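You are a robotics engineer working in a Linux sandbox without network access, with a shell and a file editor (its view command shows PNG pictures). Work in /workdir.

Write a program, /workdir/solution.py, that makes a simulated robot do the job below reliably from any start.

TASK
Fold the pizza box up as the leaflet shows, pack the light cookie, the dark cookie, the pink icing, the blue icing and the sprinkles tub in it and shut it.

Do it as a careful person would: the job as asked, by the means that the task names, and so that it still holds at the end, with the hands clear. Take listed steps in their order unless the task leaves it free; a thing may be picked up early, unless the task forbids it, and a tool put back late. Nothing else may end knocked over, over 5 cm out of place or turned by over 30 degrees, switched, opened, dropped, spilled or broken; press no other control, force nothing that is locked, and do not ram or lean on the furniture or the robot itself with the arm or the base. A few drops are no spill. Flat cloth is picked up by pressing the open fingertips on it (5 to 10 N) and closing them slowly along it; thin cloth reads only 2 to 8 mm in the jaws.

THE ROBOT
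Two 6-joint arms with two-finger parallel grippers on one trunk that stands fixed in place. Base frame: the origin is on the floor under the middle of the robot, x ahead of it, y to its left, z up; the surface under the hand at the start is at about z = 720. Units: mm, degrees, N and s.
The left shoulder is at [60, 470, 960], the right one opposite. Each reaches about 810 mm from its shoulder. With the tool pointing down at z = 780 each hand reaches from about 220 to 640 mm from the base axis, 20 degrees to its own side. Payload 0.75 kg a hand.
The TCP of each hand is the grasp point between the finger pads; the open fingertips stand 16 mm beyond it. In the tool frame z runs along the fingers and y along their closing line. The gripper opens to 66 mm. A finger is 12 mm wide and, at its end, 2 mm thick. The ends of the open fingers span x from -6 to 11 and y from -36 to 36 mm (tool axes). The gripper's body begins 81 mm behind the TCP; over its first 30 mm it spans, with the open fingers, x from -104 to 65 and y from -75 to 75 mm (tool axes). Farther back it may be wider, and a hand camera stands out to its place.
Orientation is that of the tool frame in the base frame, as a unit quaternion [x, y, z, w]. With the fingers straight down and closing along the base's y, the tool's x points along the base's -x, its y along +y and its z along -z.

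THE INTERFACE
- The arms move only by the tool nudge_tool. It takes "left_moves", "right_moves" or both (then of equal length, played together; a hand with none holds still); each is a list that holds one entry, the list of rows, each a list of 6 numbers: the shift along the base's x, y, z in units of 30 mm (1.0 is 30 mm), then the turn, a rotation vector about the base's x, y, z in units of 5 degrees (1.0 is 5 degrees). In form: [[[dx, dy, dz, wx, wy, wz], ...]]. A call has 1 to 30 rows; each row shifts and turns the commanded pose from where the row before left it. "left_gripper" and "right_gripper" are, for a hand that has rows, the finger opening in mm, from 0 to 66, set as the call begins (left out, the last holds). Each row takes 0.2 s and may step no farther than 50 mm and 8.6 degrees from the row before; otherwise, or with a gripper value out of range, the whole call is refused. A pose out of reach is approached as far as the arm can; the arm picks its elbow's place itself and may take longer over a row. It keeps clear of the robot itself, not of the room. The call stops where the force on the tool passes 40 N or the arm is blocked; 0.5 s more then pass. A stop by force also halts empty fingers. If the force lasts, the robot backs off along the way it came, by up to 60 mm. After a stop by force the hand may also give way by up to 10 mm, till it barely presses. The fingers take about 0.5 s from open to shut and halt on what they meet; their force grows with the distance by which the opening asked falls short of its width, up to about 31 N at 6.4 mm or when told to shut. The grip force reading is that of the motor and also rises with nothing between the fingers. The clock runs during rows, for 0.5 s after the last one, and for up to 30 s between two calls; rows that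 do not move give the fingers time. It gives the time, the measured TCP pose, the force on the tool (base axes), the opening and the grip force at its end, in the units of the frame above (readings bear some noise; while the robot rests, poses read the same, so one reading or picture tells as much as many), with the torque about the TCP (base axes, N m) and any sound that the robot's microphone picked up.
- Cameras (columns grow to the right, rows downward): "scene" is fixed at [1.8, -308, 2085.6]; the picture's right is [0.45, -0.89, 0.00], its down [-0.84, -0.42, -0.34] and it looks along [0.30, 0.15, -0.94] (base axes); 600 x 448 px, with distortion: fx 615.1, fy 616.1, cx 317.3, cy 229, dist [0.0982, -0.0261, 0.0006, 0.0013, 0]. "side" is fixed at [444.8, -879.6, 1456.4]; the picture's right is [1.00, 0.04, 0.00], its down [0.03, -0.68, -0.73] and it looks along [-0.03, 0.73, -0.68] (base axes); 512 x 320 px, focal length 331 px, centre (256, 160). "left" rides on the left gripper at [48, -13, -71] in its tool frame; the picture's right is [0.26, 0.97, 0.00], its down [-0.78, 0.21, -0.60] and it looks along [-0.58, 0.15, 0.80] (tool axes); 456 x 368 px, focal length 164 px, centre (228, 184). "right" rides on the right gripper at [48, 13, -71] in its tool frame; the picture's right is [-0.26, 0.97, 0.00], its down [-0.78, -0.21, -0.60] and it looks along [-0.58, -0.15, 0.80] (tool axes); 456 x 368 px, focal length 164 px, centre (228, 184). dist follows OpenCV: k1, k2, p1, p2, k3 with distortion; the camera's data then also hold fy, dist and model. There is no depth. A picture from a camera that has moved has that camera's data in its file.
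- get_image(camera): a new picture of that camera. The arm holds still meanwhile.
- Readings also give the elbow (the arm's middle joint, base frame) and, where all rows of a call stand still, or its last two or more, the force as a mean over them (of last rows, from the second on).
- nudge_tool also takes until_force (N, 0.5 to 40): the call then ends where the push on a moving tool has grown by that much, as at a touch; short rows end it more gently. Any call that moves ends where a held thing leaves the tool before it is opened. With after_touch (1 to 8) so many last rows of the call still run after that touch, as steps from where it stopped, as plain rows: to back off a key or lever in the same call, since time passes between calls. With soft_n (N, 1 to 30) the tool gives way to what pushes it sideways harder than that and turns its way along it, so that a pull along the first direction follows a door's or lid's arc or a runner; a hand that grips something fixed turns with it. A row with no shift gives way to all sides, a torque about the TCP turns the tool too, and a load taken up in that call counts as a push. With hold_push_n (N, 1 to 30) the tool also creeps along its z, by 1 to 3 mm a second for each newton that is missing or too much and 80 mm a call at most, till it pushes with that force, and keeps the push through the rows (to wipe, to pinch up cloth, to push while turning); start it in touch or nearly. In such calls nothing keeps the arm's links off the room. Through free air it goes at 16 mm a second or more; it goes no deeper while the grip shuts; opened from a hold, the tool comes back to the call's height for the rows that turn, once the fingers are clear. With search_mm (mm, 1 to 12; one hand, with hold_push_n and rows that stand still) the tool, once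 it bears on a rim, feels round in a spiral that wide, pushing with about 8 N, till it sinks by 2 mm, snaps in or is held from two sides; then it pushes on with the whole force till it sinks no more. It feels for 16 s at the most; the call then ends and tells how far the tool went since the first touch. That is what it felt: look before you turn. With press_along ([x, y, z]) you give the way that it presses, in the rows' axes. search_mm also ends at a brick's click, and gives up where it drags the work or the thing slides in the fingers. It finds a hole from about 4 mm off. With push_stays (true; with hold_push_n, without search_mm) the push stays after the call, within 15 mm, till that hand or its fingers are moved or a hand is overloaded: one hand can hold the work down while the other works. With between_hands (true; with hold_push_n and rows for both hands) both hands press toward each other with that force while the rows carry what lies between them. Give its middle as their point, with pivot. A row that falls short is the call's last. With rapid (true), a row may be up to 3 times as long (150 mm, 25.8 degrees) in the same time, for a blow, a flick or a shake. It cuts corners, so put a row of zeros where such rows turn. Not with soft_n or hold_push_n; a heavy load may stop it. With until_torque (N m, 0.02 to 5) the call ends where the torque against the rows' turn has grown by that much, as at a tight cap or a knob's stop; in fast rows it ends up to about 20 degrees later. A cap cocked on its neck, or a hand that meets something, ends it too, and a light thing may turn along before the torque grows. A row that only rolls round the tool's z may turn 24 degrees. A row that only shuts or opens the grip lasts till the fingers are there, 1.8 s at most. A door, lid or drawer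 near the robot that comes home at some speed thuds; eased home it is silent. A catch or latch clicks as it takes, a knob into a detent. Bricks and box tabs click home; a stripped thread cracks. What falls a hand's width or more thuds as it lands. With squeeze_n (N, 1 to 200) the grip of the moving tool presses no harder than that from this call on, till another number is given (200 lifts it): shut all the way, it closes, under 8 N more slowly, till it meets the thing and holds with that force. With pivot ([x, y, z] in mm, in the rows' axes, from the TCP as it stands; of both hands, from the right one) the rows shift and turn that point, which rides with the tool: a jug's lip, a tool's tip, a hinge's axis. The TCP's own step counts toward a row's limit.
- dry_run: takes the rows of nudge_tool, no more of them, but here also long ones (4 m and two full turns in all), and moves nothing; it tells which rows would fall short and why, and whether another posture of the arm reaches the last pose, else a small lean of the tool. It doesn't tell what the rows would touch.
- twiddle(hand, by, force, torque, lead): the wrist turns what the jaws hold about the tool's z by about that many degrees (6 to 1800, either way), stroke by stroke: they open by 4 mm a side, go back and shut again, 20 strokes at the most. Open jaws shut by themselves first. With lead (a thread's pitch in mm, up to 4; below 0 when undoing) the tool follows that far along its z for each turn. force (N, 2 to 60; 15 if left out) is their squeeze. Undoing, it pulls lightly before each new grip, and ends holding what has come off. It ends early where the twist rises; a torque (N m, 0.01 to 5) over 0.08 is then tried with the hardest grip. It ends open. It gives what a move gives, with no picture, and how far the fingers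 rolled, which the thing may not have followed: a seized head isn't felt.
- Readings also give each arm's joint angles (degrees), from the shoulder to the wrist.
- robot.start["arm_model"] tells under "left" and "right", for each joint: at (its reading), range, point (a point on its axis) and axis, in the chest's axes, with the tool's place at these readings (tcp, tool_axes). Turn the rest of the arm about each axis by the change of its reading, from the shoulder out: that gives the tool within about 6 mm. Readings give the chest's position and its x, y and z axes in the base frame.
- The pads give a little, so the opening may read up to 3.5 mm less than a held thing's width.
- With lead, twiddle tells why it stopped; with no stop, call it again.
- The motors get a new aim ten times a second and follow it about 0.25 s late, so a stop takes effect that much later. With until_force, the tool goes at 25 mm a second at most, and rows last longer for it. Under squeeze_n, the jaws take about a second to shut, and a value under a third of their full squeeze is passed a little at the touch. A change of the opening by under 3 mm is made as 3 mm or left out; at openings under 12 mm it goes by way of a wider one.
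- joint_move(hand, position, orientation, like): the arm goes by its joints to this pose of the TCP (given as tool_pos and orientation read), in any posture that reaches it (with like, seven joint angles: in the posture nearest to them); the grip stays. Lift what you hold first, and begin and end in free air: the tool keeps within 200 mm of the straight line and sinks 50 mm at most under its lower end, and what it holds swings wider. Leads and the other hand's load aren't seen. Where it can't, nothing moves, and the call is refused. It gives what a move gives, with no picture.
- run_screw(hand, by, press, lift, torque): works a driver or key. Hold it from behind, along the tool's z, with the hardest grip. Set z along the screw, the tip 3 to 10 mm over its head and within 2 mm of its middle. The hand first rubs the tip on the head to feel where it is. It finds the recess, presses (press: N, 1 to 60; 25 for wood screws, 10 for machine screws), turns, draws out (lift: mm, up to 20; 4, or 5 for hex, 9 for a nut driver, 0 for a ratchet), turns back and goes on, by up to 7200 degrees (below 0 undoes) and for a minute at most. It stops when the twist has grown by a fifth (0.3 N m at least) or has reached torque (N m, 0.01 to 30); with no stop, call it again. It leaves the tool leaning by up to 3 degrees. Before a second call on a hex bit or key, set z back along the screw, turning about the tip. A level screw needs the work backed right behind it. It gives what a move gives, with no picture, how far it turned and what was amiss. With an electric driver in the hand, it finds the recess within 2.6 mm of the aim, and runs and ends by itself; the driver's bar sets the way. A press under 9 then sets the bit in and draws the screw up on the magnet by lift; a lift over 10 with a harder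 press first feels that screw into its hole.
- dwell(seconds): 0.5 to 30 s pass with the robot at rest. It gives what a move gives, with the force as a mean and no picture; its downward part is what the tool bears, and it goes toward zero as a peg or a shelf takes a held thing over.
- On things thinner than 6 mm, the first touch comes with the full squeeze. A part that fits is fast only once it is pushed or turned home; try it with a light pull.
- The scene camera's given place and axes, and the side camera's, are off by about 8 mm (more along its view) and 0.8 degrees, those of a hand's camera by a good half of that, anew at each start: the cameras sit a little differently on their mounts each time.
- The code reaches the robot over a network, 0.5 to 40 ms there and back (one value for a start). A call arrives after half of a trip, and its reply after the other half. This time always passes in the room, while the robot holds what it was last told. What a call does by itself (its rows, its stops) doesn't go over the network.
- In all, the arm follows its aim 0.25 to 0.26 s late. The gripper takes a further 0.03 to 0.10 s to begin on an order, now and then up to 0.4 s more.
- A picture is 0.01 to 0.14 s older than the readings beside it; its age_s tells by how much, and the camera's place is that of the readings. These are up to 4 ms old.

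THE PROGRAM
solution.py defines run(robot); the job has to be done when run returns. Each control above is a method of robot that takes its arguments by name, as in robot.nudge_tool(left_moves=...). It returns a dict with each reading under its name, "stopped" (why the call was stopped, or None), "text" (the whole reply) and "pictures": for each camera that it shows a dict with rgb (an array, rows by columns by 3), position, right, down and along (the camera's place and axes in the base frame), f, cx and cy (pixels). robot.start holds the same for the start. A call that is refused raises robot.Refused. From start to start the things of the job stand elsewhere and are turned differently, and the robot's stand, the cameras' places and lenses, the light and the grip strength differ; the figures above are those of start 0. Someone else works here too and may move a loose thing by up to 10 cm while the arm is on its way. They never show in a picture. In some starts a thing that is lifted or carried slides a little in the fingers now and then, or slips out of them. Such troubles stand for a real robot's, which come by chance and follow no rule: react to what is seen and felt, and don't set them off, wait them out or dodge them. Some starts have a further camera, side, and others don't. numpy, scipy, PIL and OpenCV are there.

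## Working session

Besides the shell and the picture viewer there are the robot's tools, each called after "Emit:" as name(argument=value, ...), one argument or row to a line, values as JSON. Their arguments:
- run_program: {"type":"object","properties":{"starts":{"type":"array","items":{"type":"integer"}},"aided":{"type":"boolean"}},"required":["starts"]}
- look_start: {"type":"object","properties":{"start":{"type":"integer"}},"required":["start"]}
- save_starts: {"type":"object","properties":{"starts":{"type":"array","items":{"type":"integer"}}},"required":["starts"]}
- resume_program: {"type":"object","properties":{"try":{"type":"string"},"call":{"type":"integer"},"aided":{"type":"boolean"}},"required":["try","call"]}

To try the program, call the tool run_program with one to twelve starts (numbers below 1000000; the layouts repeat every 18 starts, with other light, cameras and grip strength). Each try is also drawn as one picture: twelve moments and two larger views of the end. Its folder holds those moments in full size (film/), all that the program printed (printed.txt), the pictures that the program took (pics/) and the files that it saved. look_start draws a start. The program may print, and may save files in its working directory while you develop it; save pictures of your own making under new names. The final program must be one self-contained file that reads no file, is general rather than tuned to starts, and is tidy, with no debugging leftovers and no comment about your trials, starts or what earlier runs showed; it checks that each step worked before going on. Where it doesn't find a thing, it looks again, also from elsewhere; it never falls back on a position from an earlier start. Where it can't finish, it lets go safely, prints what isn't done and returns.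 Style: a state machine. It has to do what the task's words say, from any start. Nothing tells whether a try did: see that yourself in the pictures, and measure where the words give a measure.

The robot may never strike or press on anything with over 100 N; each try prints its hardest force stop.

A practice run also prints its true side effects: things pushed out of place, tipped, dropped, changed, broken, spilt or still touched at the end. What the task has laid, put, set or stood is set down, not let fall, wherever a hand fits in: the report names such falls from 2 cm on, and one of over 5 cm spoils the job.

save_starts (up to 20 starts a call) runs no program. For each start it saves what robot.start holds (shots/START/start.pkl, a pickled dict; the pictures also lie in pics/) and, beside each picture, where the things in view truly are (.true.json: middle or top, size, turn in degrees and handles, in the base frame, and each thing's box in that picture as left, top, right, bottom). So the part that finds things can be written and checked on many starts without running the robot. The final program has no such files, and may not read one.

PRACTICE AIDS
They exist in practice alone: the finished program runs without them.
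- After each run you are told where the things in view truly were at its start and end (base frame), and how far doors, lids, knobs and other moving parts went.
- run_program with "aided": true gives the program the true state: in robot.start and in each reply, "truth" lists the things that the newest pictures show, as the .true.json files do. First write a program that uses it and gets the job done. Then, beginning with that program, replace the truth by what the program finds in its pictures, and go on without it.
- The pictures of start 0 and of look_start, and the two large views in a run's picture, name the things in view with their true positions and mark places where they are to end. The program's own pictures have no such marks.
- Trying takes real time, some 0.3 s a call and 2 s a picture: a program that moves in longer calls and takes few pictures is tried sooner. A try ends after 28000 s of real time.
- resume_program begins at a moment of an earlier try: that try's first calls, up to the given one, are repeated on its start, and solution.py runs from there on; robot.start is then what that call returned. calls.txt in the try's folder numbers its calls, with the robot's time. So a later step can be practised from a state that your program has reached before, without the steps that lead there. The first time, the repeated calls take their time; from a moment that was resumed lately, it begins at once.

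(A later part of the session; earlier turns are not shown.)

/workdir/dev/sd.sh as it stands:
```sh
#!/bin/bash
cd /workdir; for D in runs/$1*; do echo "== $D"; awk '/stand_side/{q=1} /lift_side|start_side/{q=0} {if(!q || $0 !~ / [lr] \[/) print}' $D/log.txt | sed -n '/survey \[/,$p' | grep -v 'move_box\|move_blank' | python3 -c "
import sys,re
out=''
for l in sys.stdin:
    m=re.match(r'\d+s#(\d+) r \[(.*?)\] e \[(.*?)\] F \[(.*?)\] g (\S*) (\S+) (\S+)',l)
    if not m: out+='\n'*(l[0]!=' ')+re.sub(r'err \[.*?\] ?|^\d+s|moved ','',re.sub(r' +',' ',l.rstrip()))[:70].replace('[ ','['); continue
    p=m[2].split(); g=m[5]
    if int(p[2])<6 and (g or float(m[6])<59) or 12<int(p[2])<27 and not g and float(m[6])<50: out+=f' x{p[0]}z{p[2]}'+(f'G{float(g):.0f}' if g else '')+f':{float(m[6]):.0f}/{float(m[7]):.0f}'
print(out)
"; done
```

Emit:
run_program(
  starts=[124,113,119,108,22,35],
  aided=true,
)

```text
start 124: the program ran to its end; ended at 593 s after 332 calls; force stops 0; side effects: none; picture: runs/099_start124/film.png
truly, at the start (base frame, mm): pizza box middle [308.0, -262.0, 721.0], turned 158.0 degrees; light cookie middle [281.0, 150.0, 732.0], turned -94.0 degrees; pizza box inside top [307.0, -264.0, 723.0], turned 158.0 degrees; dark cookie middle [288.0, 73.0, 732.0], turned -74.0 degrees; pink icing middle [368.0, 144.0, 735.0], turned -94.0 degrees; blue icing middle [372.0, 67.0, 735.0], turned -94.0 degrees; sprinkles tub middle [448.0, 100.0, 735.0], turned -94.0 degrees; teal party tray middle [360.0, 106.0, 725.0], turned -94.0 degrees; pizza box front wall middle [352.0, -150.0, 721.0], turned to -0.0 degrees (shut 90.0, open 0.0); pizza box wall top middle [362.0, -125.0, 721.0], turned to -0.0 degrees (shut 90.0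, open 0.0); pizza box left front ear middle [460.0, -191.0, 721.0], turned to -0.0 degrees (shut 90.0, open 0.0); pizza box inner wall middle [372.0, -100.0, 721.0], turned to -0.0 degrees (shut 90.0, open 0.0); pizza box left side middle [415.0, -305.0, 721.0], turned to 0.0 degrees (shut 90.0, open 0.0); pizza box right front ear middle [245.0, -106.0, 721.0], turned to -0.0 degrees (shut 90.0, open 0.0); pizza box right side middle [200.0, -220.0, 721.0], turned to 0.0 degrees (shut 90.0, open 0.0); pizza box back wall middle [263.0, -375.0, 721.0], turned to -0.0 degrees (shut 90.0, open 0.0)
truly, at the end (base frame, mm): pizza box middle [402.0, -321.0, 722.0], turned 156.0 degrees; light cookie middle [281.0, 150.0, 732.0], turned -94.0 degrees; pizza box inside top [401.0, -323.0, 723.0], turned 156.0 degrees; dark cookie middle [288.0, 73.0, 732.0], turned -74.0 degrees; pink icing middle [368.0, 144.0, 735.0], turned -94.0 degrees; blue icing middle [372.0, 67.0, 735.0], turned -94.0 degrees; sprinkles tub middle [448.0, 100.0, 735.0], turned -94.0 degrees; pizza box left lid wing middle [402.0, -583.0, 722.0], turned to 0.7 degrees (shut 90.0, open 0.0); pizza box lid flap middle [262.0, -639.0, 722.0], turned to 0.0 degrees (shut 90.0, open 0.0); pizza box lid middle [307.0, -537.0, 721.0], turned to 0.1 degrees (shut 90.0, open 0.0); pizza box left back ear middle [441.0, -470.0, 745.0], turned to -5.6 degrees (shut 90.0, open 0.0); pizza box back wall middle [353.0, -432.0, 722.0], turned to -0.2 degrees (shut 90.0, open 0.0); teal party tray middle [360.0, 106.0, 725.0], turned -94.0 degrees; pizza box right lid wing middle [208.0, -498.0, 722.0], turned to 0.8 degrees (shut 90.0, open 0.0); pizza box right back ear middle [265.0, -392.0, 745.0], turned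 to -7.7 degrees (shut 90.0, open 0.0); pizza box left side middle [487.0, -359.0, 746.0], turned to 85.5 degrees (shut 90.0, open 0.0)
truly, parts that move: pizza box front wall turns from 90 (shut) to 0 (open) degrees: -0 at the start, -3.5 to 2 on the way, 0.2 at the end; pizza box wall top turns from 90 (shut) to 0 (open) degrees: -0 at the start, -0 to 1.3 on the way, 1 at the end; pizza box left front ear turns from 90 (shut) to 0 (open) degrees: -0 at the start, -17.3 to 0.8 on the way, -5.1 at the end; pizza box inner wall turns from 90 (shut) to 0 (open) degrees: -0 at the start, -0 to 1.1 on the way, 1 at the end; pizza box left side turns from 90 (shut) to 0 (open) degrees: 0 at the start, 0 to 143.9 on the way, 85.5 at the end; pizza box right front ear turns from 90 (shut) to 0 (open) degrees: -0 at the start, -19.7 to 1.2 on the way, -7.4 at the end; pizza box right side turns from 90 (shut) to 0 (open) degrees: 0 at the start, 0 to 144.8 on the way, 85.9 at the end; pizza box back wall turns from 90 (shut) to 0 (open) degrees: -0 at the start, -0.6 to 0.7 on the way, -0.2 at the end

start 113: the program ran to its end; ended at 580 s after 347 calls; force stops 0; side effects: none; picture: runs/099_start113/film.png
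truly, at the start (base frame, mm): pizza box middle [317.0, -239.0, 721.0], turned -147.0 degrees; light cookie middle [415.0, 145.0, 732.0], turned -109.0 degrees; pizza box inside top [318.0, -241.0, 723.0], turned -147.0 degrees; dark cookie middle [402.0, 70.0, 732.0], turned -89.0 degrees; pink icing middle [497.0, 118.0, 735.0], turned -109.0 degrees; blue icing middle [483.0, 43.0, 735.0], turned -109.0 degrees; sprinkles tub middle [564.0, 55.0, 735.0], turned -109.0 degrees; pizza box left side middle [414.0, -177.0, 721.0], turned to 0.0 degrees (shut 90.0, open 0.0); pizza box back wall middle [382.0, -341.0, 721.0], turned to -0.0 degrees (shut 90.0, open 0.0); pizza box front wall middle [252.0, -138.0, 721.0], turned to -0.0 degrees (shut 90.0, open 0.0); pizza box left back ear middle [479.0, -279.0, 721.0], turned to 0.0 degrees (shut 90.0, open 0.0); pizza box left front ear middle [348.0, -74.0, 721.0], turned to -0.0 degrees (shut 90.0, open 0.0); pizza box wall top middle [237.0, -114.0, 721.0], turned to -0.0 degrees (shut 90.0, open 0.0); pizza box right side middle [219.0, -302.0, 721.0], turned to 0.0 degrees (shut 90.0, open 0.0); pizza box inner wall middle [223.0, -92.0, 721.0], turned to 0.0 degrees (shut 90.0, open 0.0); pizza box right back ear middle [284.0, -403.0, 721.0], turned to 0.0 degrees (shut 90.0, open 0.0)
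truly, at the end (base frame, mm): pizza box middle [421.0, -331.0, 722.0], turned 160.0 degrees; light cookie middle [415.0, 145.0, 732.0], turned -109.0 degrees; pizza box inside top [420.0, -333.0, 723.0], turned 160.0 degrees; dark cookie middle [402.0, 70.0, 732.0], turned -89.0 degrees; pink icing middle [497.0, 118.0, 735.0], turned -109.0 degrees; blue icing middle [483.0, 43.0, 735.0], turned -109.0 degrees; sprinkles tub middle [564.0, 55.0, 735.0], turned -109.0 degrees; pizza box left lid wing middle [439.0, -593.0, 722.0], turned to 0.2 degrees (shut 90.0, open 0.0); pizza box lid flap middle [304.0, -658.0, 722.0], turned to 0.0 degrees (shut 90.0, open 0.0); pizza box lid middle [341.0, -554.0, 721.0], turned to 0.1 degrees (shut 90.0, open 0.0); pizza box left back ear middle [471.0, -477.0, 745.0], turned to -8.0 degrees (shut 90.0, open 0.0); pizza box right lid wing middle [240.0, -521.0, 722.0], turned to 0.8 degrees (shut 90.0, open 0.0); pizza box back wall middle [380.0, -445.0, 722.0], turned to -0.1 degrees (shut 90.0, open 0.0); pizza box right back ear middle [289.0, -412.0, 745.0], turned to -7.6 degrees (shut 90.0, open 0.0); lighting board middle [535.0, 615.0, 767.0], turned -180.0 degrees; pizza box left side middle [508.0, -363.0, 746.0], turned to 86.2 degrees (shut 90.0, open 0.0)
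truly, parts that move: pizza box left side turns from 90 (shut) to 0 (open) degrees: 0 at the start, 0 to 144.9 on the way, 86.2 at the end; pizza box back wall turns from 90 (shut) to 0 (open) degrees: -0 at the start, -0.7 to 0.7 on the way, -0.1 at the end; pizza box front wall turns from 90 (shut) to 0 (open) degrees: -0 at the start, -3.2 to 1.5 on the way, 0.6 at the end; pizza box left back ear turns from 90 (shut) to 0 (open) degrees: 0 at the start, -20.5 to 0.6 on the way, -8 at the end; pizza box left front ear turns from 90 (shut) to 0 (open) degrees: -0 at the start, -20.1 to 1.3 on the way, -7.8 at the end; pizza box wall top turns from 90 (shut) to 0 (open) degrees: -0 at the start, -0 to 1.7 on the way, 1.1 at the end; pizza box right side turns from 90 (shut) to 0 (open) degrees: 0 at the start, 0 to 144.7 on the way, 85.6 at the end; pizza box inner wall turns from 90 (shut) to 0 (open) degrees: 0 at the start, 0 to 1 on the way, 0.9 at the end

start 119: the program ran to its end; ended at 494 s after 281 calls; force stops 0; side effects: none; picture: runs/099_start119/film.png
truly, at the start (base frame, mm): pizza box middle [306.0, -295.0, 721.0], turned 175.0 degrees; light cookie middle [283.0, 93.0, 732.0], turned -90.0 degrees; pizza box inside top [306.0, -297.0, 723.0], turned 175.0 degrees; dark cookie middle [295.0, 17.0, 732.0], turned -70.0 degrees; pink icing middle [370.0, 93.0, 735.0], turned -90.0 degrees; blue icing middle [380.0, 17.0, 735.0], turned -90.0 degrees; sprinkles tub middle [453.0, 55.0, 735.0], turned -90.0 degrees; teal party tray middle [365.0, 55.0, 725.0], turned -90.0 degrees; pizza box inner wall middle [322.0, -121.0, 721.0], turned to 0.0 degrees (shut 90.0, open 0.0); pizza box left side middle [422.0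, -306.0, 721.0], turned to 0.0 degrees (shut 90.0, open 0.0); pizza box wall top middle [320.0, -148.0, 721.0], turned to -0.0 degrees (shut 90.0, open 0.0); pizza box left back ear middle [411.0, -425.0, 721.0], turned to 0.0 degrees (shut 90.0, open 0.0); pizza box back wall middle [296.0, -416.0, 721.0], turned to -0.0 degrees (shut 90.0, open 0.0); pizza box front wall middle [317.0, -175.0, 721.0], turned to -0.0 degrees (shut 90.0, open 0.0); pizza box left front ear middle [432.0, -184.0, 721.0], turned to -0.0 degrees (shut 90.0, open 0.0); pizza box right front ear middle [202.0, -163.0, 721.0], turned to -0.0 degrees (shut 90.0, open 0.0)
truly, at the end (base frame, mm): pizza box middle [434.0, -330.0, 722.0], turned 165.0 degrees; light cookie middle [283.0, 93.0, 732.0], turned -90.0 degrees; pizza box inside top [433.0, -332.0, 723.0], turned 165.0 degrees; dark cookie middle [295.0, 17.0, 732.0], turned -70.0 degrees; pink icing middle [370.0, 93.0, 735.0], turned -90.0 degrees; blue icing middle [380.0, 17.0, 735.0], turned -90.0 degrees; sprinkles tub middle [453.0, 55.0, 735.0], turned -90.0 degrees; pizza box lid flap middle [343.0, -665.0, 722.0], turned to 0.0 degrees (shut 90.0, open 0.0); pizza box left lid wing middle [473.0, -589.0, 722.0], turned to 0.3 degrees (shut 90.0, open 0.0); pizza box lid middle [372.0, -558.0, 721.0], turned to 0.1 degrees (shut 90.0, open 0.0); pizza box left back ear middle [496.0, -471.0, 745.0], turned to -7.7 degrees (shut 90.0, open 0.0); pizza box right lid wing middle [269.0, -534.0, 722.0], turned to 0.9 degrees (shut 90.0, open 0.0); pizza box back wall middle [402.0, -447.0, 722.0], turned to -0.1 degrees (shut 90.0, open 0.0); pizza box right back ear middle [309.0, -421.0, 745.0], turned to -7.3 degrees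 (shut 90.0, open 0.0); lighting board middle [535.0, 565.0, 767.0], turned -180.0 degrees; teal party tray middle [365.0, 55.0, 725.0], turned -90.0 degrees
truly, parts that move: pizza box inner wall turns from 90 (shut) to 0 (open) degrees: 0 at the start, 0 to 0.9 on the way, 0.9 at the end; pizza box left side turns from 90 (shut) to 0 (open) degrees: 0 at the start, 0 to 144.8 on the way, 86.1 at the end; pizza box wall top turns from 90 (shut) to 0 (open) degrees: -0 at the start, -0 to 1.6 on the way, 1 at the end; pizza box left back ear turns from 90 (shut) to 0 (open) degrees: 0 at the start, -20.1 to 0.7 on the way, -7.7 at the end; pizza box back wall turns from 90 (shut) to 0 (open) degrees: -0 at the start, -0.9 to 0.7 on the way, -0.1 at the end; pizza box front wall turns from 90 (shut) to 0 (open) degrees: -0 at the start, -3.2 to 1.5 on the way, 0.3 at the end; pizza box left front ear turns from 90 (shut) to 0 (open) degrees: -0 at the start, -19.7 to 1.9 on the way, -7.4 at the end; pizza box right front ear turns from 90 (shut) to 0 (open) degrees: -0 at the start, -19.2 to 0.7 on the way, -7.1 at the end

start 108: the program ran to its end; ended at 512 s after 294 calls; force stops 0; side effects: none; picture: runs/099_start108/film.png
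truly, at the start (base frame, mm): pizza box middle [364.0, -161.0, 721.0], turned 161.0 degrees; light cookie middle [333.0, 193.0, 732.0], turned -90.0 degrees; pizza box inside top [363.0, -163.0, 723.0], turned 161.0 degrees; dark cookie middle [345.0, 117.0, 732.0], turned -70.0 degrees; pink icing middle [420.0, 193.0, 735.0], turned -90.0 degrees; blue icing middle [430.0, 117.0, 735.0], turned -90.0 degrees; sprinkles tub middle [503.0, 155.0, 735.0], turned -90.0 degrees; teal party tray middle [415.0, 155.0, 725.0], turned -90.0 degrees; pizza box inner wall middle [420.0, 4.0, 721.0], turned to 0.0 degrees (shut 90.0, open 0.0); pizza box right side middle [255.0, -124.0, 721.0], turned to 0.0 degrees (shut 90.0, open 0.0); pizza box front wall middle [403.0, -47.0, 721.0], turned to -0.0 degrees (shut 90.0, open 0.0); pizza box right front ear middle [294.0, -8.0, 721.0], turned to -0.0 degrees (shut 90.0, open 0.0); pizza box wall top middle [412.0, -21.0, 721.0], turned to -0.0 degrees (shut 90.0, open 0.0); pizza box back wall middle [325.0, -276.0, 721.0], turned to -0.0 degrees (shut 90.0, open 0.0); pizza box right back ear middle [216.0, -238.0, 721.0], turned to 0.0 degrees (shut 90.0, open 0.0); pizza box left side middle [474.0, -199.0, 721.0], turned to 0.0 degrees (shut 90.0, open 0.0)
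truly, at the end (base frame, mm): pizza box middle [402.0, -311.0, 722.0], turned 154.0 degrees; light cookie middle [333.0, 193.0, 732.0], turned -90.0 degrees; pizza box inside top [401.0, -313.0, 723.0], turned 154.0 degrees; dark cookie middle [345.0, 117.0, 732.0], turned -70.0 degrees; pink icing middle [420.0, 193.0, 735.0], turned -90.0 degrees; blue icing middle [430.0, 117.0, 735.0], turned -90.0 degrees; sprinkles tub middle [503.0, 155.0, 735.0], turned -90.0 degrees; pizza box left lid wing middle [393.0, -573.0, 722.0], turned to 0.4 degrees (shut 90.0, open 0.0); pizza box lid flap middle [251.0, -624.0, 722.0], turned to 0.0 degrees (shut 90.0, open 0.0); pizza box lid middle [299.0, -524.0, 721.0], turned to 0.1 degrees (shut 90.0, open 0.0); pizza box left back ear middle [437.0, -461.0, 745.0], turned to -8.5 degrees (shut 90.0, open 0.0); teal party tray middle [415.0, 155.0, 725.0], turned -90.0 degrees; pizza box back wall middle [349.0, -420.0, 722.0], turned to -0.1 degrees (shut 90.0, open 0.0); pizza box right lid wing middle [203.0, -481.0, 722.0], turned to 0.4 degrees (shut 90.0, open 0.0); pizza box right back ear middle [262.0, -377.0, 745.0], turned to -10.2 degrees (shut 90.0, open 0.0); pizza box left side middle [486.0, -351.0, 746.0], turned to 86.4 degrees (shut 90.0, open 0.0)
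truly, parts that move: pizza box inner wall turns from 90 (shut) to 0 (open) degrees: 0 at the start, 0 to 1.2 on the way, 1 at the end; pizza box right side turns from 90 (shut) to 0 (open) degrees: 0 at the start, 0 to 145.9 on the way, 86.9 at the end; pizza box front wall turns from 90 (shut) to 0 (open) degrees: -0 at the start, -3.9 to 1.3 on the way, 0.5 at the end; pizza box right front ear turns from 90 (shut) to 0 (open) degrees: -0 at the start, -22.9 to -0 on the way, -10 at the end; pizza box wall top turns from 90 (shut) to 0 (open) degrees: -0 at the start, -0 to 1.9 on the way, 1 at the end; pizza box back wall turns from 90 (shut) to 0 (open) degrees: -0 at the start, -0.8 to 0.5 on the way, -0.1 at the end; pizza box right back ear turns from 90 (shut) to 0 (open) degrees: 0 at the start, -23.3 to 0 on the way, -10.2 at the end; pizza box left side turns from 90 (shut) to 0 (open) degrees: 0 at the start, 0 to 145.2 on the way, 86.4 at the end

start 22: the program ran to its end; ended at 548 s after 305 calls; force stops 0; side effects: none; picture: runs/099_start22/film.png
truly, at the start (base frame, mm): pizza box middle [411.0, -230.0, 721.0], turned 166.0 degrees; light cookie middle [283.0, 139.0, 732.0], turned -94.0 degrees; pizza box inside top [411.0, -231.0, 723.0], turned 166.0 degrees; dark cookie middle [290.0, 62.0, 732.0], turned -74.0 degrees; pink icing middle [369.0, 133.0, 735.0], turned -94.0 degrees; blue icing middle [375.0, 57.0, 735.0], turned -94.0 degrees; sprinkles tub middle [450.0, 90.0, 735.0], turned -94.0 degrees; pizza box right front ear middle [329.0, -83.0, 721.0], turned to -0.0 degrees (shut 90.0, open 0.0); pizza box right side middle [299.0, -202.0, 721.0], turned to 0.0 degrees (shut 90.0, open 0.0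); teal party tray middle [362.0, 96.0, 725.0], turned -94.0 degrees; pizza box front wall middle [440.0, -113.0, 721.0], turned to -0.0 degrees (shut 90.0, open 0.0); pizza box wall top middle [447.0, -86.0, 721.0], turned to -0.0 degrees (shut 90.0, open 0.0); pizza box inner wall middle [453.0, -60.0, 721.0], turned to 0.0 degrees (shut 90.0, open 0.0); pizza box right back ear middle [270.0, -318.0, 721.0], turned to 0.0 degrees (shut 90.0, open 0.0); pizza box back wall middle [382.0, -347.0, 721.0], turned to -0.0 degrees (shut 90.0, open 0.0); pizza box left front ear middle [553.0, -139.0, 721.0], turned to -0.0 degrees (shut 90.0, open 0.0)
truly, at the end (base frame, mm): pizza box middle [395.0, -320.0, 722.0], turned 164.0 degrees; light cookie middle [283.0, 139.0, 732.0], turned -94.0 degrees; pizza box inside top [394.0, -321.0, 723.0], turned 164.0 degrees; dark cookie middle [290.0, 62.0, 732.0], turned -74.0 degrees; pink icing middle [369.0, 133.0, 735.0], turned -94.0 degrees; blue icing middle [375.0, 57.0, 735.0], turned -94.0 degrees; sprinkles tub middle [450.0, 90.0, 735.0], turned -94.0 degrees; pizza box lid flap middle [300.0, -654.0, 722.0], turned to 0.0 degrees (shut 90.0, open 0.0); pizza box left lid wing middle [431.0, -579.0, 722.0], turned to 0.8 degrees (shut 90.0, open 0.0); pizza box lid middle [330.0, -547.0, 721.0], turned to 0.1 degrees (shut 90.0, open 0.0); pizza box left back ear middle [455.0, -462.0, 745.0], turned to -9.1 degrees (shut 90.0, open 0.0); pizza box right lid wing middle [227.0, -521.0, 722.0], turned to 0.6 degrees (shut 90.0, open 0.0); pizza box back wall middle [362.0, -436.0, 722.0], turned to -0.2 degrees (shut 90.0, open 0.0); teal party tray middle [362.0, 96.0, 725.0], turned -94.0 degrees; pizza box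 right back ear middle [271.0, -410.0, 745.0], turned to -1.0 degrees (shut 90.0, open 0.0); lighting board middle [535.0, 615.0, 767.0], turned -180.0 degrees
truly, parts that move: pizza box right front ear turns from 90 (shut) to 0 (open) degrees: -0 at the start, -14.5 to 1.3 on the way, -0.9 at the end; pizza box right side turns from 90 (shut) to 0 (open) degrees: 0 at the start, 0 to 141.5 on the way, 83.8 at the end; pizza box front wall turns from 90 (shut) to 0 (open) degrees: -0 at the start, -3.6 to 1.9 on the way, 0.7 at the end; pizza box wall top turns from 90 (shut) to 0 (open) degrees: -0 at the start, -0 to 1.4 on the way, 1.1 at the end; pizza box inner wall turns from 90 (shut) to 0 (open) degrees: 0 at the start, 0 to 1.1 on the way, 1 at the end; pizza box right back ear turns from 90 (shut) to 0 (open) degrees: 0 at the start, -14.5 to 0 on the way, -1 at the end; pizza box back wall turns from 90 (shut) to 0 (open) degrees: -0 at the start, -0.5 to 0.7 on the way, -0.2 at the end; pizza box left front ear turns from 90 (shut) to 0 (open) degrees: -0 at the start, -21.8 to 1.4 on the way, -8.8 at the end

start 35: the program ran to its end; ended at 503 s after 288 calls; force stops 0; side effects: none; picture: runs/099_start35/film.png
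truly, at the start (base frame, mm): pizza box middle [302.0, -185.0, 721.0], turned -177.0 degrees; light cookie middle [352.0, 228.0, 732.0], turned -108.0 degrees; pizza box inside top [302.0, -187.0, 723.0], turned -177.0 degrees; dark cookie middle [341.0, 152.0, 732.0], turned -88.0 degrees; pink icing middle [435.0, 202.0, 735.0], turned -108.0 degrees; blue icing middle [422.0, 126.0, 735.0], turned -108.0 degrees; sprinkles tub middle [503.0, 140.0, 735.0], turned -108.0 degrees; pizza box left side middle [417.0, -179.0, 721.0], turned to 0.0 degrees (shut 90.0, open 0.0); pizza box left front ear middle [410.0, -56.0, 721.0], turned to -0.0 degrees (shut 90.0, open 0.0); pizza box front wall middle [295.0, -65.0, 721.0], turned to -0.0 degrees (shut 90.0, open 0.0); pizza box left back ear middle [424.0, -299.0, 721.0], turned to 0.0 degrees (shut 90.0, open 0.0); pizza box wall top middle [294.0, -37.0, 721.0], turned to -0.0 degrees (shut 90.0, open 0.0); teal party tray middle [419.0, 167.0, 725.0], turned -108.0 degrees; pizza box back wall middle [309.0, -306.0, 721.0], turned to -0.0 degrees (shut 90.0, open 0.0); pizza box inner wall middle [292.0, -10.0, 721.0], turned to 0.0 degrees (shut 90.0, open 0.0); pizza box right side middle [186.0, -192.0, 721.0], turned to 0.0 degrees (shut 90.0, open 0.0)
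truly, at the end (base frame, mm): pizza box middle [408.0, -313.0, 722.0], turned 162.0 degrees; light cookie middle [352.0, 228.0, 732.0], turned -108.0 degrees; pizza box inside top [408.0, -314.0, 723.0], turned 162.0 degrees; dark cookie middle [341.0, 152.0, 732.0], turned -88.0 degrees; pink icing middle [435.0, 202.0, 735.0], turned -108.0 degrees; blue icing middle [422.0, 126.0, 735.0], turned -108.0 degrees; sprinkles tub middle [503.0, 140.0, 735.0], turned -108.0 degrees; pizza box left lid wing middle [437.0, -573.0, 722.0], turned to 0.4 degrees (shut 90.0, open 0.0); pizza box lid flap middle [304.0, -644.0, 722.0], turned to 0.0 degrees (shut 90.0, open 0.0); pizza box lid middle [337.0, -538.0, 721.0], turned to 0.1 degrees (shut 90.0, open 0.0); pizza box left back ear middle [464.0, -456.0, 745.0], turned to -7.8 degrees (shut 90.0, open 0.0); teal party tray middle [419.0, 167.0, 725.0], turned -108.0 degrees; pizza box right lid wing middle [235.0, -509.0, 722.0], turned to 0.7 degrees (shut 90.0, open 0.0); pizza box back wall middle [372.0, -428.0, 722.0], turned to -0.2 degrees (shut 90.0, open 0.0); pizza box right back ear middle [280.0, -398.0, 745.0], turned to -5.4 degrees (shut 90.0, open 0.0); pizza box left side middle [497.0, -341.0, 746.0], turned to 86.1 degrees (shut 90.0, open 0.0)
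truly, parts that move: pizza box left side turns from 90 (shut) to 0 (open) degrees: 0 at the start, -0.1 to 144.9 on the way, 86.1 at the end; pizza box left front ear turns from 90 (shut) to 0 (open) degrees: -0 at the start, -20 to 1 on the way, -7.6 at the end; pizza box front wall turns from 90 (shut) to 0 (open) degrees: -0 at the start, -3 to 1.4 on the way, 0.5 at the end; pizza box left back ear turns from 90 (shut) to 0 (open) degrees: 0 at the start, -20.4 to 0.8 on the way, -7.8 at the end; pizza box wall top turns from 90 (shut) to 0 (open) degrees: -0 at the start, -0 to 1.5 on the way, 1.1 at the end; pizza box back wall turns from 90 (shut) to 0 (open) degrees: -0 at the start, -0.7 to 1 on the way, -0.2 at the end; pizza box inner wall turns from 90 (shut) to 0 (open) degrees: 0 at the start, 0 to 1.1 on the way, 1 at the end; pizza box right side turns from 90 (shut) to 0 (open) degrees: 0 at the start, 0 to 142.3 on the way, 84.1 at the end
```

```bash
cd /workdir; dev/sd.sh 099
```

```text
== runs/099_start108

#82 survey [365.1 -159.8 162. ] [1.1 1.6 0.7] longer 2.2 [3 2 0]  [-18 97 -7]  [-2 29 -3] 
#104 start_side 1 x115z1G34:42/11 x114z1:42/11 x114z2G0:41/28 x108z19:41/28 [-9 -4 -1] sN=16(-3)
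#128 lift_side 1 x115z3G0:44/10 x107z21:40/10 [1 2 0] sN=34(-2)
#149 lift_side 1 x105z4G0:12/8 [-10 4 -2] sN=76(-2)
#169 stand_side 1 [0 0 -1] sN=86(-1) eNf=-8(+2) eNb=-8(+1)
#188 start_side -1 x-118z2G34:42/10 x-115z2:42/11 x-115z2G0:41/28 x-109z19:41/28 [2 -1 -1] sF=19(-0)
#213 lift_side -1 x-117z4G0:41/11 x-108z23:36/11 x-120z14:31/10 [6 1 0] sF=39(+1)
#234 lift_side -1 x-109z3G0:14/7 [10 -9 1] sF=75(+1)
#256 stand_side 1 [4 -2 -1] sN=87(-1) eNf=-10(+2) eNb=-10(+0)
#275 stand_side -1 [3 -1 0] sF=86(-0) eFf=-8(+0) eFb=-8(-1)
#294 end done cpu 83
== runs/099_start113

#85 survey [313.9 -239.9 212.5] [-3.1 -0.5 -0.1] longer -1.6 [1 0 0]  [-111 39 36]  [-11 8 25]  [-42 9 18]  [2 -1 12]  [-17 4 8] 
#137 start_side 1 x112z4G34:49/10 x112z4:49/10 x112z4:49/10 x112z4:49/10 x112z4:49/10 x112z4:48/10 x112z4:47/9 x112z4G47:46/7 x114z5G26:28/6 [6 0 -2] sN=0(-6)
#163 start_side 1 x114z4G34:50/10 x114z4:49/10 x114z4:48/9 x114z5:47/9 x115z5:46/8 x115z5:42/6 x116z3:42/10 x115z3G0:41/32 x107z20:41/31 [-5 -1 1] sN=19(-3)
#192 lift_side 1 x115z5G0:51/10 x108z22:40/10 [-2 2 0] sN=35(-0)
#211 lift_side 1 x106z5G0:36/6 x106z16:10/5 [-23 3 0] sN=77(+1) [-1 1 -1] 
#243 stand_side 1 [0 0 -1] sN=86(+1) eNf=-7(+1) eNb=-8(+2)
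#262 start_side -1 x-119z1G34:42/10 x-116z2:42/10 x-115z3G0:41/32 x-109z19:41/31 [2 -2 -1] sF=19(-4)
#287 lift_side -1 x-119z4G0:42/10 x-109z22:37/9 x-121z13:33/10 [3 0 -1] sF=37(-2)
#306 lift_side -1 x-110z4G0:19/7 [8 -7 1] sF=75(-1)
#328 stand_side -1 [1 0 0] sF=86(-1) eFf=-8(+2) eFb=-8(-1)
#347 end done cpu 96
== runs/099_start119

#85 survey [301. -297.3 174.8] [-5.4 -1.9 -0. ] longer -0.5 [2 2 0]  [-19 12 1] 
#97 start_side 1 x117z2G34:42/10 x117z2:42/10 x117z2G0:41/31 x109z18:41/31 [-2 1 2] sN=19(-3)
#122 lift_side 1 x111z4G0:52/10 x106z21:39/9 [-1 2 0] sN=36(-1)
#144 lift_side 1 x101z4G0:29/6 x106z14:2/14 [-13 5 1] sN=77(-0) [1 3 1] 
#175 stand_side 1 [1 2 0] sN=86(-0) eNf=-7(+1) eNb=-7(+1)
#194 start_side -1 x-121z2G34:42/10 x-117z2:42/10 x-116z2G0:41/33 x-108z18:41/32 [6 -2 -1] sF=19(+1)
#219 lift_side -1 x-118z3G0:42/10 x-108z21:38/10 x-121z13:32/10 [6 0 0] sF=37(-2)
#240 lift_side -1 x-112z3G0:19/7 [11 -5 2] sF=74(-1)
#262 stand_side -1 [3 -1 1] sF=86(-2) eFf=-7(+1) eFb=-8(-1)
#281 end done cpu 80
== runs/099_start124

#83 survey [305.3 -265.4 158.6] [-2.5 -3. 0.2] longer 1.8 [2 2 0]  [-3 2 -8] 
#95 start_side 1 x117z3G34:42/11 x116z2:42/11 x116z2G0:41/23
#107 STOP 13 (right hand): the held thing left the tool; the commanded [-10 10 2] sN=6(-3)
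#119 start_side 1 x117z2G34:42/11 x116z1:42/11 x116z2G0:41/22 x107z19:41/23 [-7 -1 0] sN=19(-5)
#144 lift_side 1 x113z3G0:52/11 x108z22:39/11 x115z13:33/11 [0 1 1] sN=37(-2)
#166 lift_side 1 x100z4G0:19/7 [-10 1 -1] sN=75(-1)
#187 stand_side 1 [-1 2 0] sN=84(-1) eNf=-1(+1) eNb=-1(+1)
#206 stand_side 1 [4 0 0] sN=84(-0) eNf=-1(+1) eNb=-1(+0)
#225 start_side -1 x-118z2G34:42/10 x-114z2:42/10 x-115z2G0:41/23 x-108z19:41/22 [4 -3 -1] sF=19(+1)
#250 stand_side 1 [1 -1 0] sN=86(-1) eNf=-7(+2) eNb=-8(+1)
#269 lift_side -1 x-118z4G0:42/11 x-109z23:36/11 x-121z14:31/11 [5 1 0] sF=38(-1)
#291 lift_side -1 x-109z4G0:15/8 [9 -9 2] sF=74(+1)
#313 stand_side -1 [3 -1 0] sF=86(-0) eFf=-5(+1) eFb=-6(+0)
#332 end done cpu 106
== runs/099_start22

#83 survey [419.1 -230. 165.8] [8.1 0. -0.4] longer 0.6 [2 2 0]  [10 41 4]  [1 20 3] 
#105 start_side 1 x113z3G34:42/10 x113z3:42/10 x113z3G0:41/31 x107z20:41/31 [-5 0 0] sN=16(-4)
#130 start_side 1 x113z4G34:41/10 x114z4:39/11 x113z4G0:39/32 x108z19:39/32 [-9 -5 -1] sN=28(-0)
#155 lift_side 1 x109z4G0:50/10 x106z21:35/8 x106z15:18/8 [-3 2 0] sN=47(-1)
#176 lift_side 1 x99z5G0:17/6 [-10 -1 -2] sN=75(-0)
#198 stand_side 1 [0 2 0] sN=84(+10) eNf=-1(-0) eNb=-1(+2)
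#217 start_side -1 x-120z2G34:42/10 x-116z3:42/10 x-117z3G0:41/33 x-108z20:41/32 [3 -3 -1] sN=84(+11) sF=19(-3)
#242 lift_side -1 x-118z4G0:42/9 x-109z22:38/10 x-120z13:34/10 [5 0 0] sN=84(+10) sF=36(+3)
#264 lift_side -1 x-109z4G0:22/8 [11 -9 2] sN=84(+11) sF=73(+1)
#286 stand_side -1 [2 -3 0] sN=84(+11) sF=86(+0) eFf=-9(+2) eFb=-9(+1)
#305 end done cpu 98
== runs/099_start35

#83 survey [300. -186.7 183.1] [-1.8 -1.5 -0.1] longer 2.2 [2 2 0]  [-35 69 10]  [-17 39 6]  [-6 18 3] 
#115 start_side 1 x116z2G34:42/12 x115z2:42/12 x116z2G0:41/24 x107z19:41/23 [-3 2 1] sN=19(-4)
#140 lift_side 1 x113z3G0:43/12 x106z22:37/10 [1 2 0] sN=35(+0)
#162 lift_side 1 x102z4G0:9/8 [-11 -1 -2] sN=70(-0)
#184 stand_side 1 [-3 3 -1] sN=85(+11) eNf=-6(-3) eNb=-5(-0)
#203 start_side -1 x-119z2G34:42/12 x-118z3:42/12 x-118z2G0:41/24 x-110z19:41/23 [5 0 -1] sN=84(+11) sF=19(-1)
#228 lift_side -1 x-117z3G0:43/12 x-109z23:36/11 x-121z13:32/11 [7 3 0] sN=84(+11) sF=38(-0)
#248 lift_side -1 x-110z4G0:14/8 [13 -6 1] sN=84(+12) sF=72(-0)
#269 stand_side -1 [5 1 0] sN=84(+12) sF=86(-1) eFf=-8(+1) eFb=-8(-1) wF=0(+4)
#288 end done cpu 82
```

```bash
cd /workdir && ls && wc -l src/*.py && cat dev/mk.sh dev/opts.py dev/sv.py && ls runs | tail -20
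```

```text
dev
keep
pics
runs
shots
solution.py
src
start0
tmp
   77 src/a_geometry.py
  240 src/b_arm.py
  181 src/c_card.py
  291 src/d_vision.py
   67 src/d_with_things.py
  163 src/e_bench.py
  436 src/f_folding.py
  294 src/g_packing.py
  170 src/h_states.py
 1919 total
#!/bin/bash
cd /workdir; cat src/*.py dev/${1:-opts}.py dev/harness.py > solution.py; python3 -c "import ast;ast.parse(open('solution.py').read())"


USE_TRUTH, EXTRA, STOP_AT = False, False, None
LOUD = 'move_blank move_box start_side lift_side stand_side fold_ear tip_over raise_front roll_front lock_front seat_tabs level_ridge fold_wing fold_flap transfer shut_lid press_lid'.split()
VERBOSE = {'shut_lid': True, 'transfer': True, 'start_side': True, 'lift_side': True, 'stand_side': True, 'lock_front': True, 'fold_wing': True, 'fold_ear': True}
def MAIN(job):
    job.run()


USE_TRUTH, EXTRA, STOP_AT = False, False, 'ears'
LOUD = 'feel_fingers move_blank move_box start_side lift_side stand_side fold_ear tip_over raise_front roll_front lock_front seat_tabs level_ridge fold_wing fold_flap transfer shut_lid press_lid'.split()
VERBOSE = {'shut_lid': True, 'transfer': True, 'start_side': True, 'lift_side': True, 'stand_side': True, 'lock_front': True, 'fold_wing': True, 'fold_ear': True}
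def MAIN(job):
    job.run()
090_start114
090_start119
090_start124
091_start124
092_start124
093_start124
094_start108
094_start113
094_start119
094_start124
095_start124
096_start124
097_start124
098_start124
099_start108
099_start113
099_start119
099_start124
099_start22
099_start35
```

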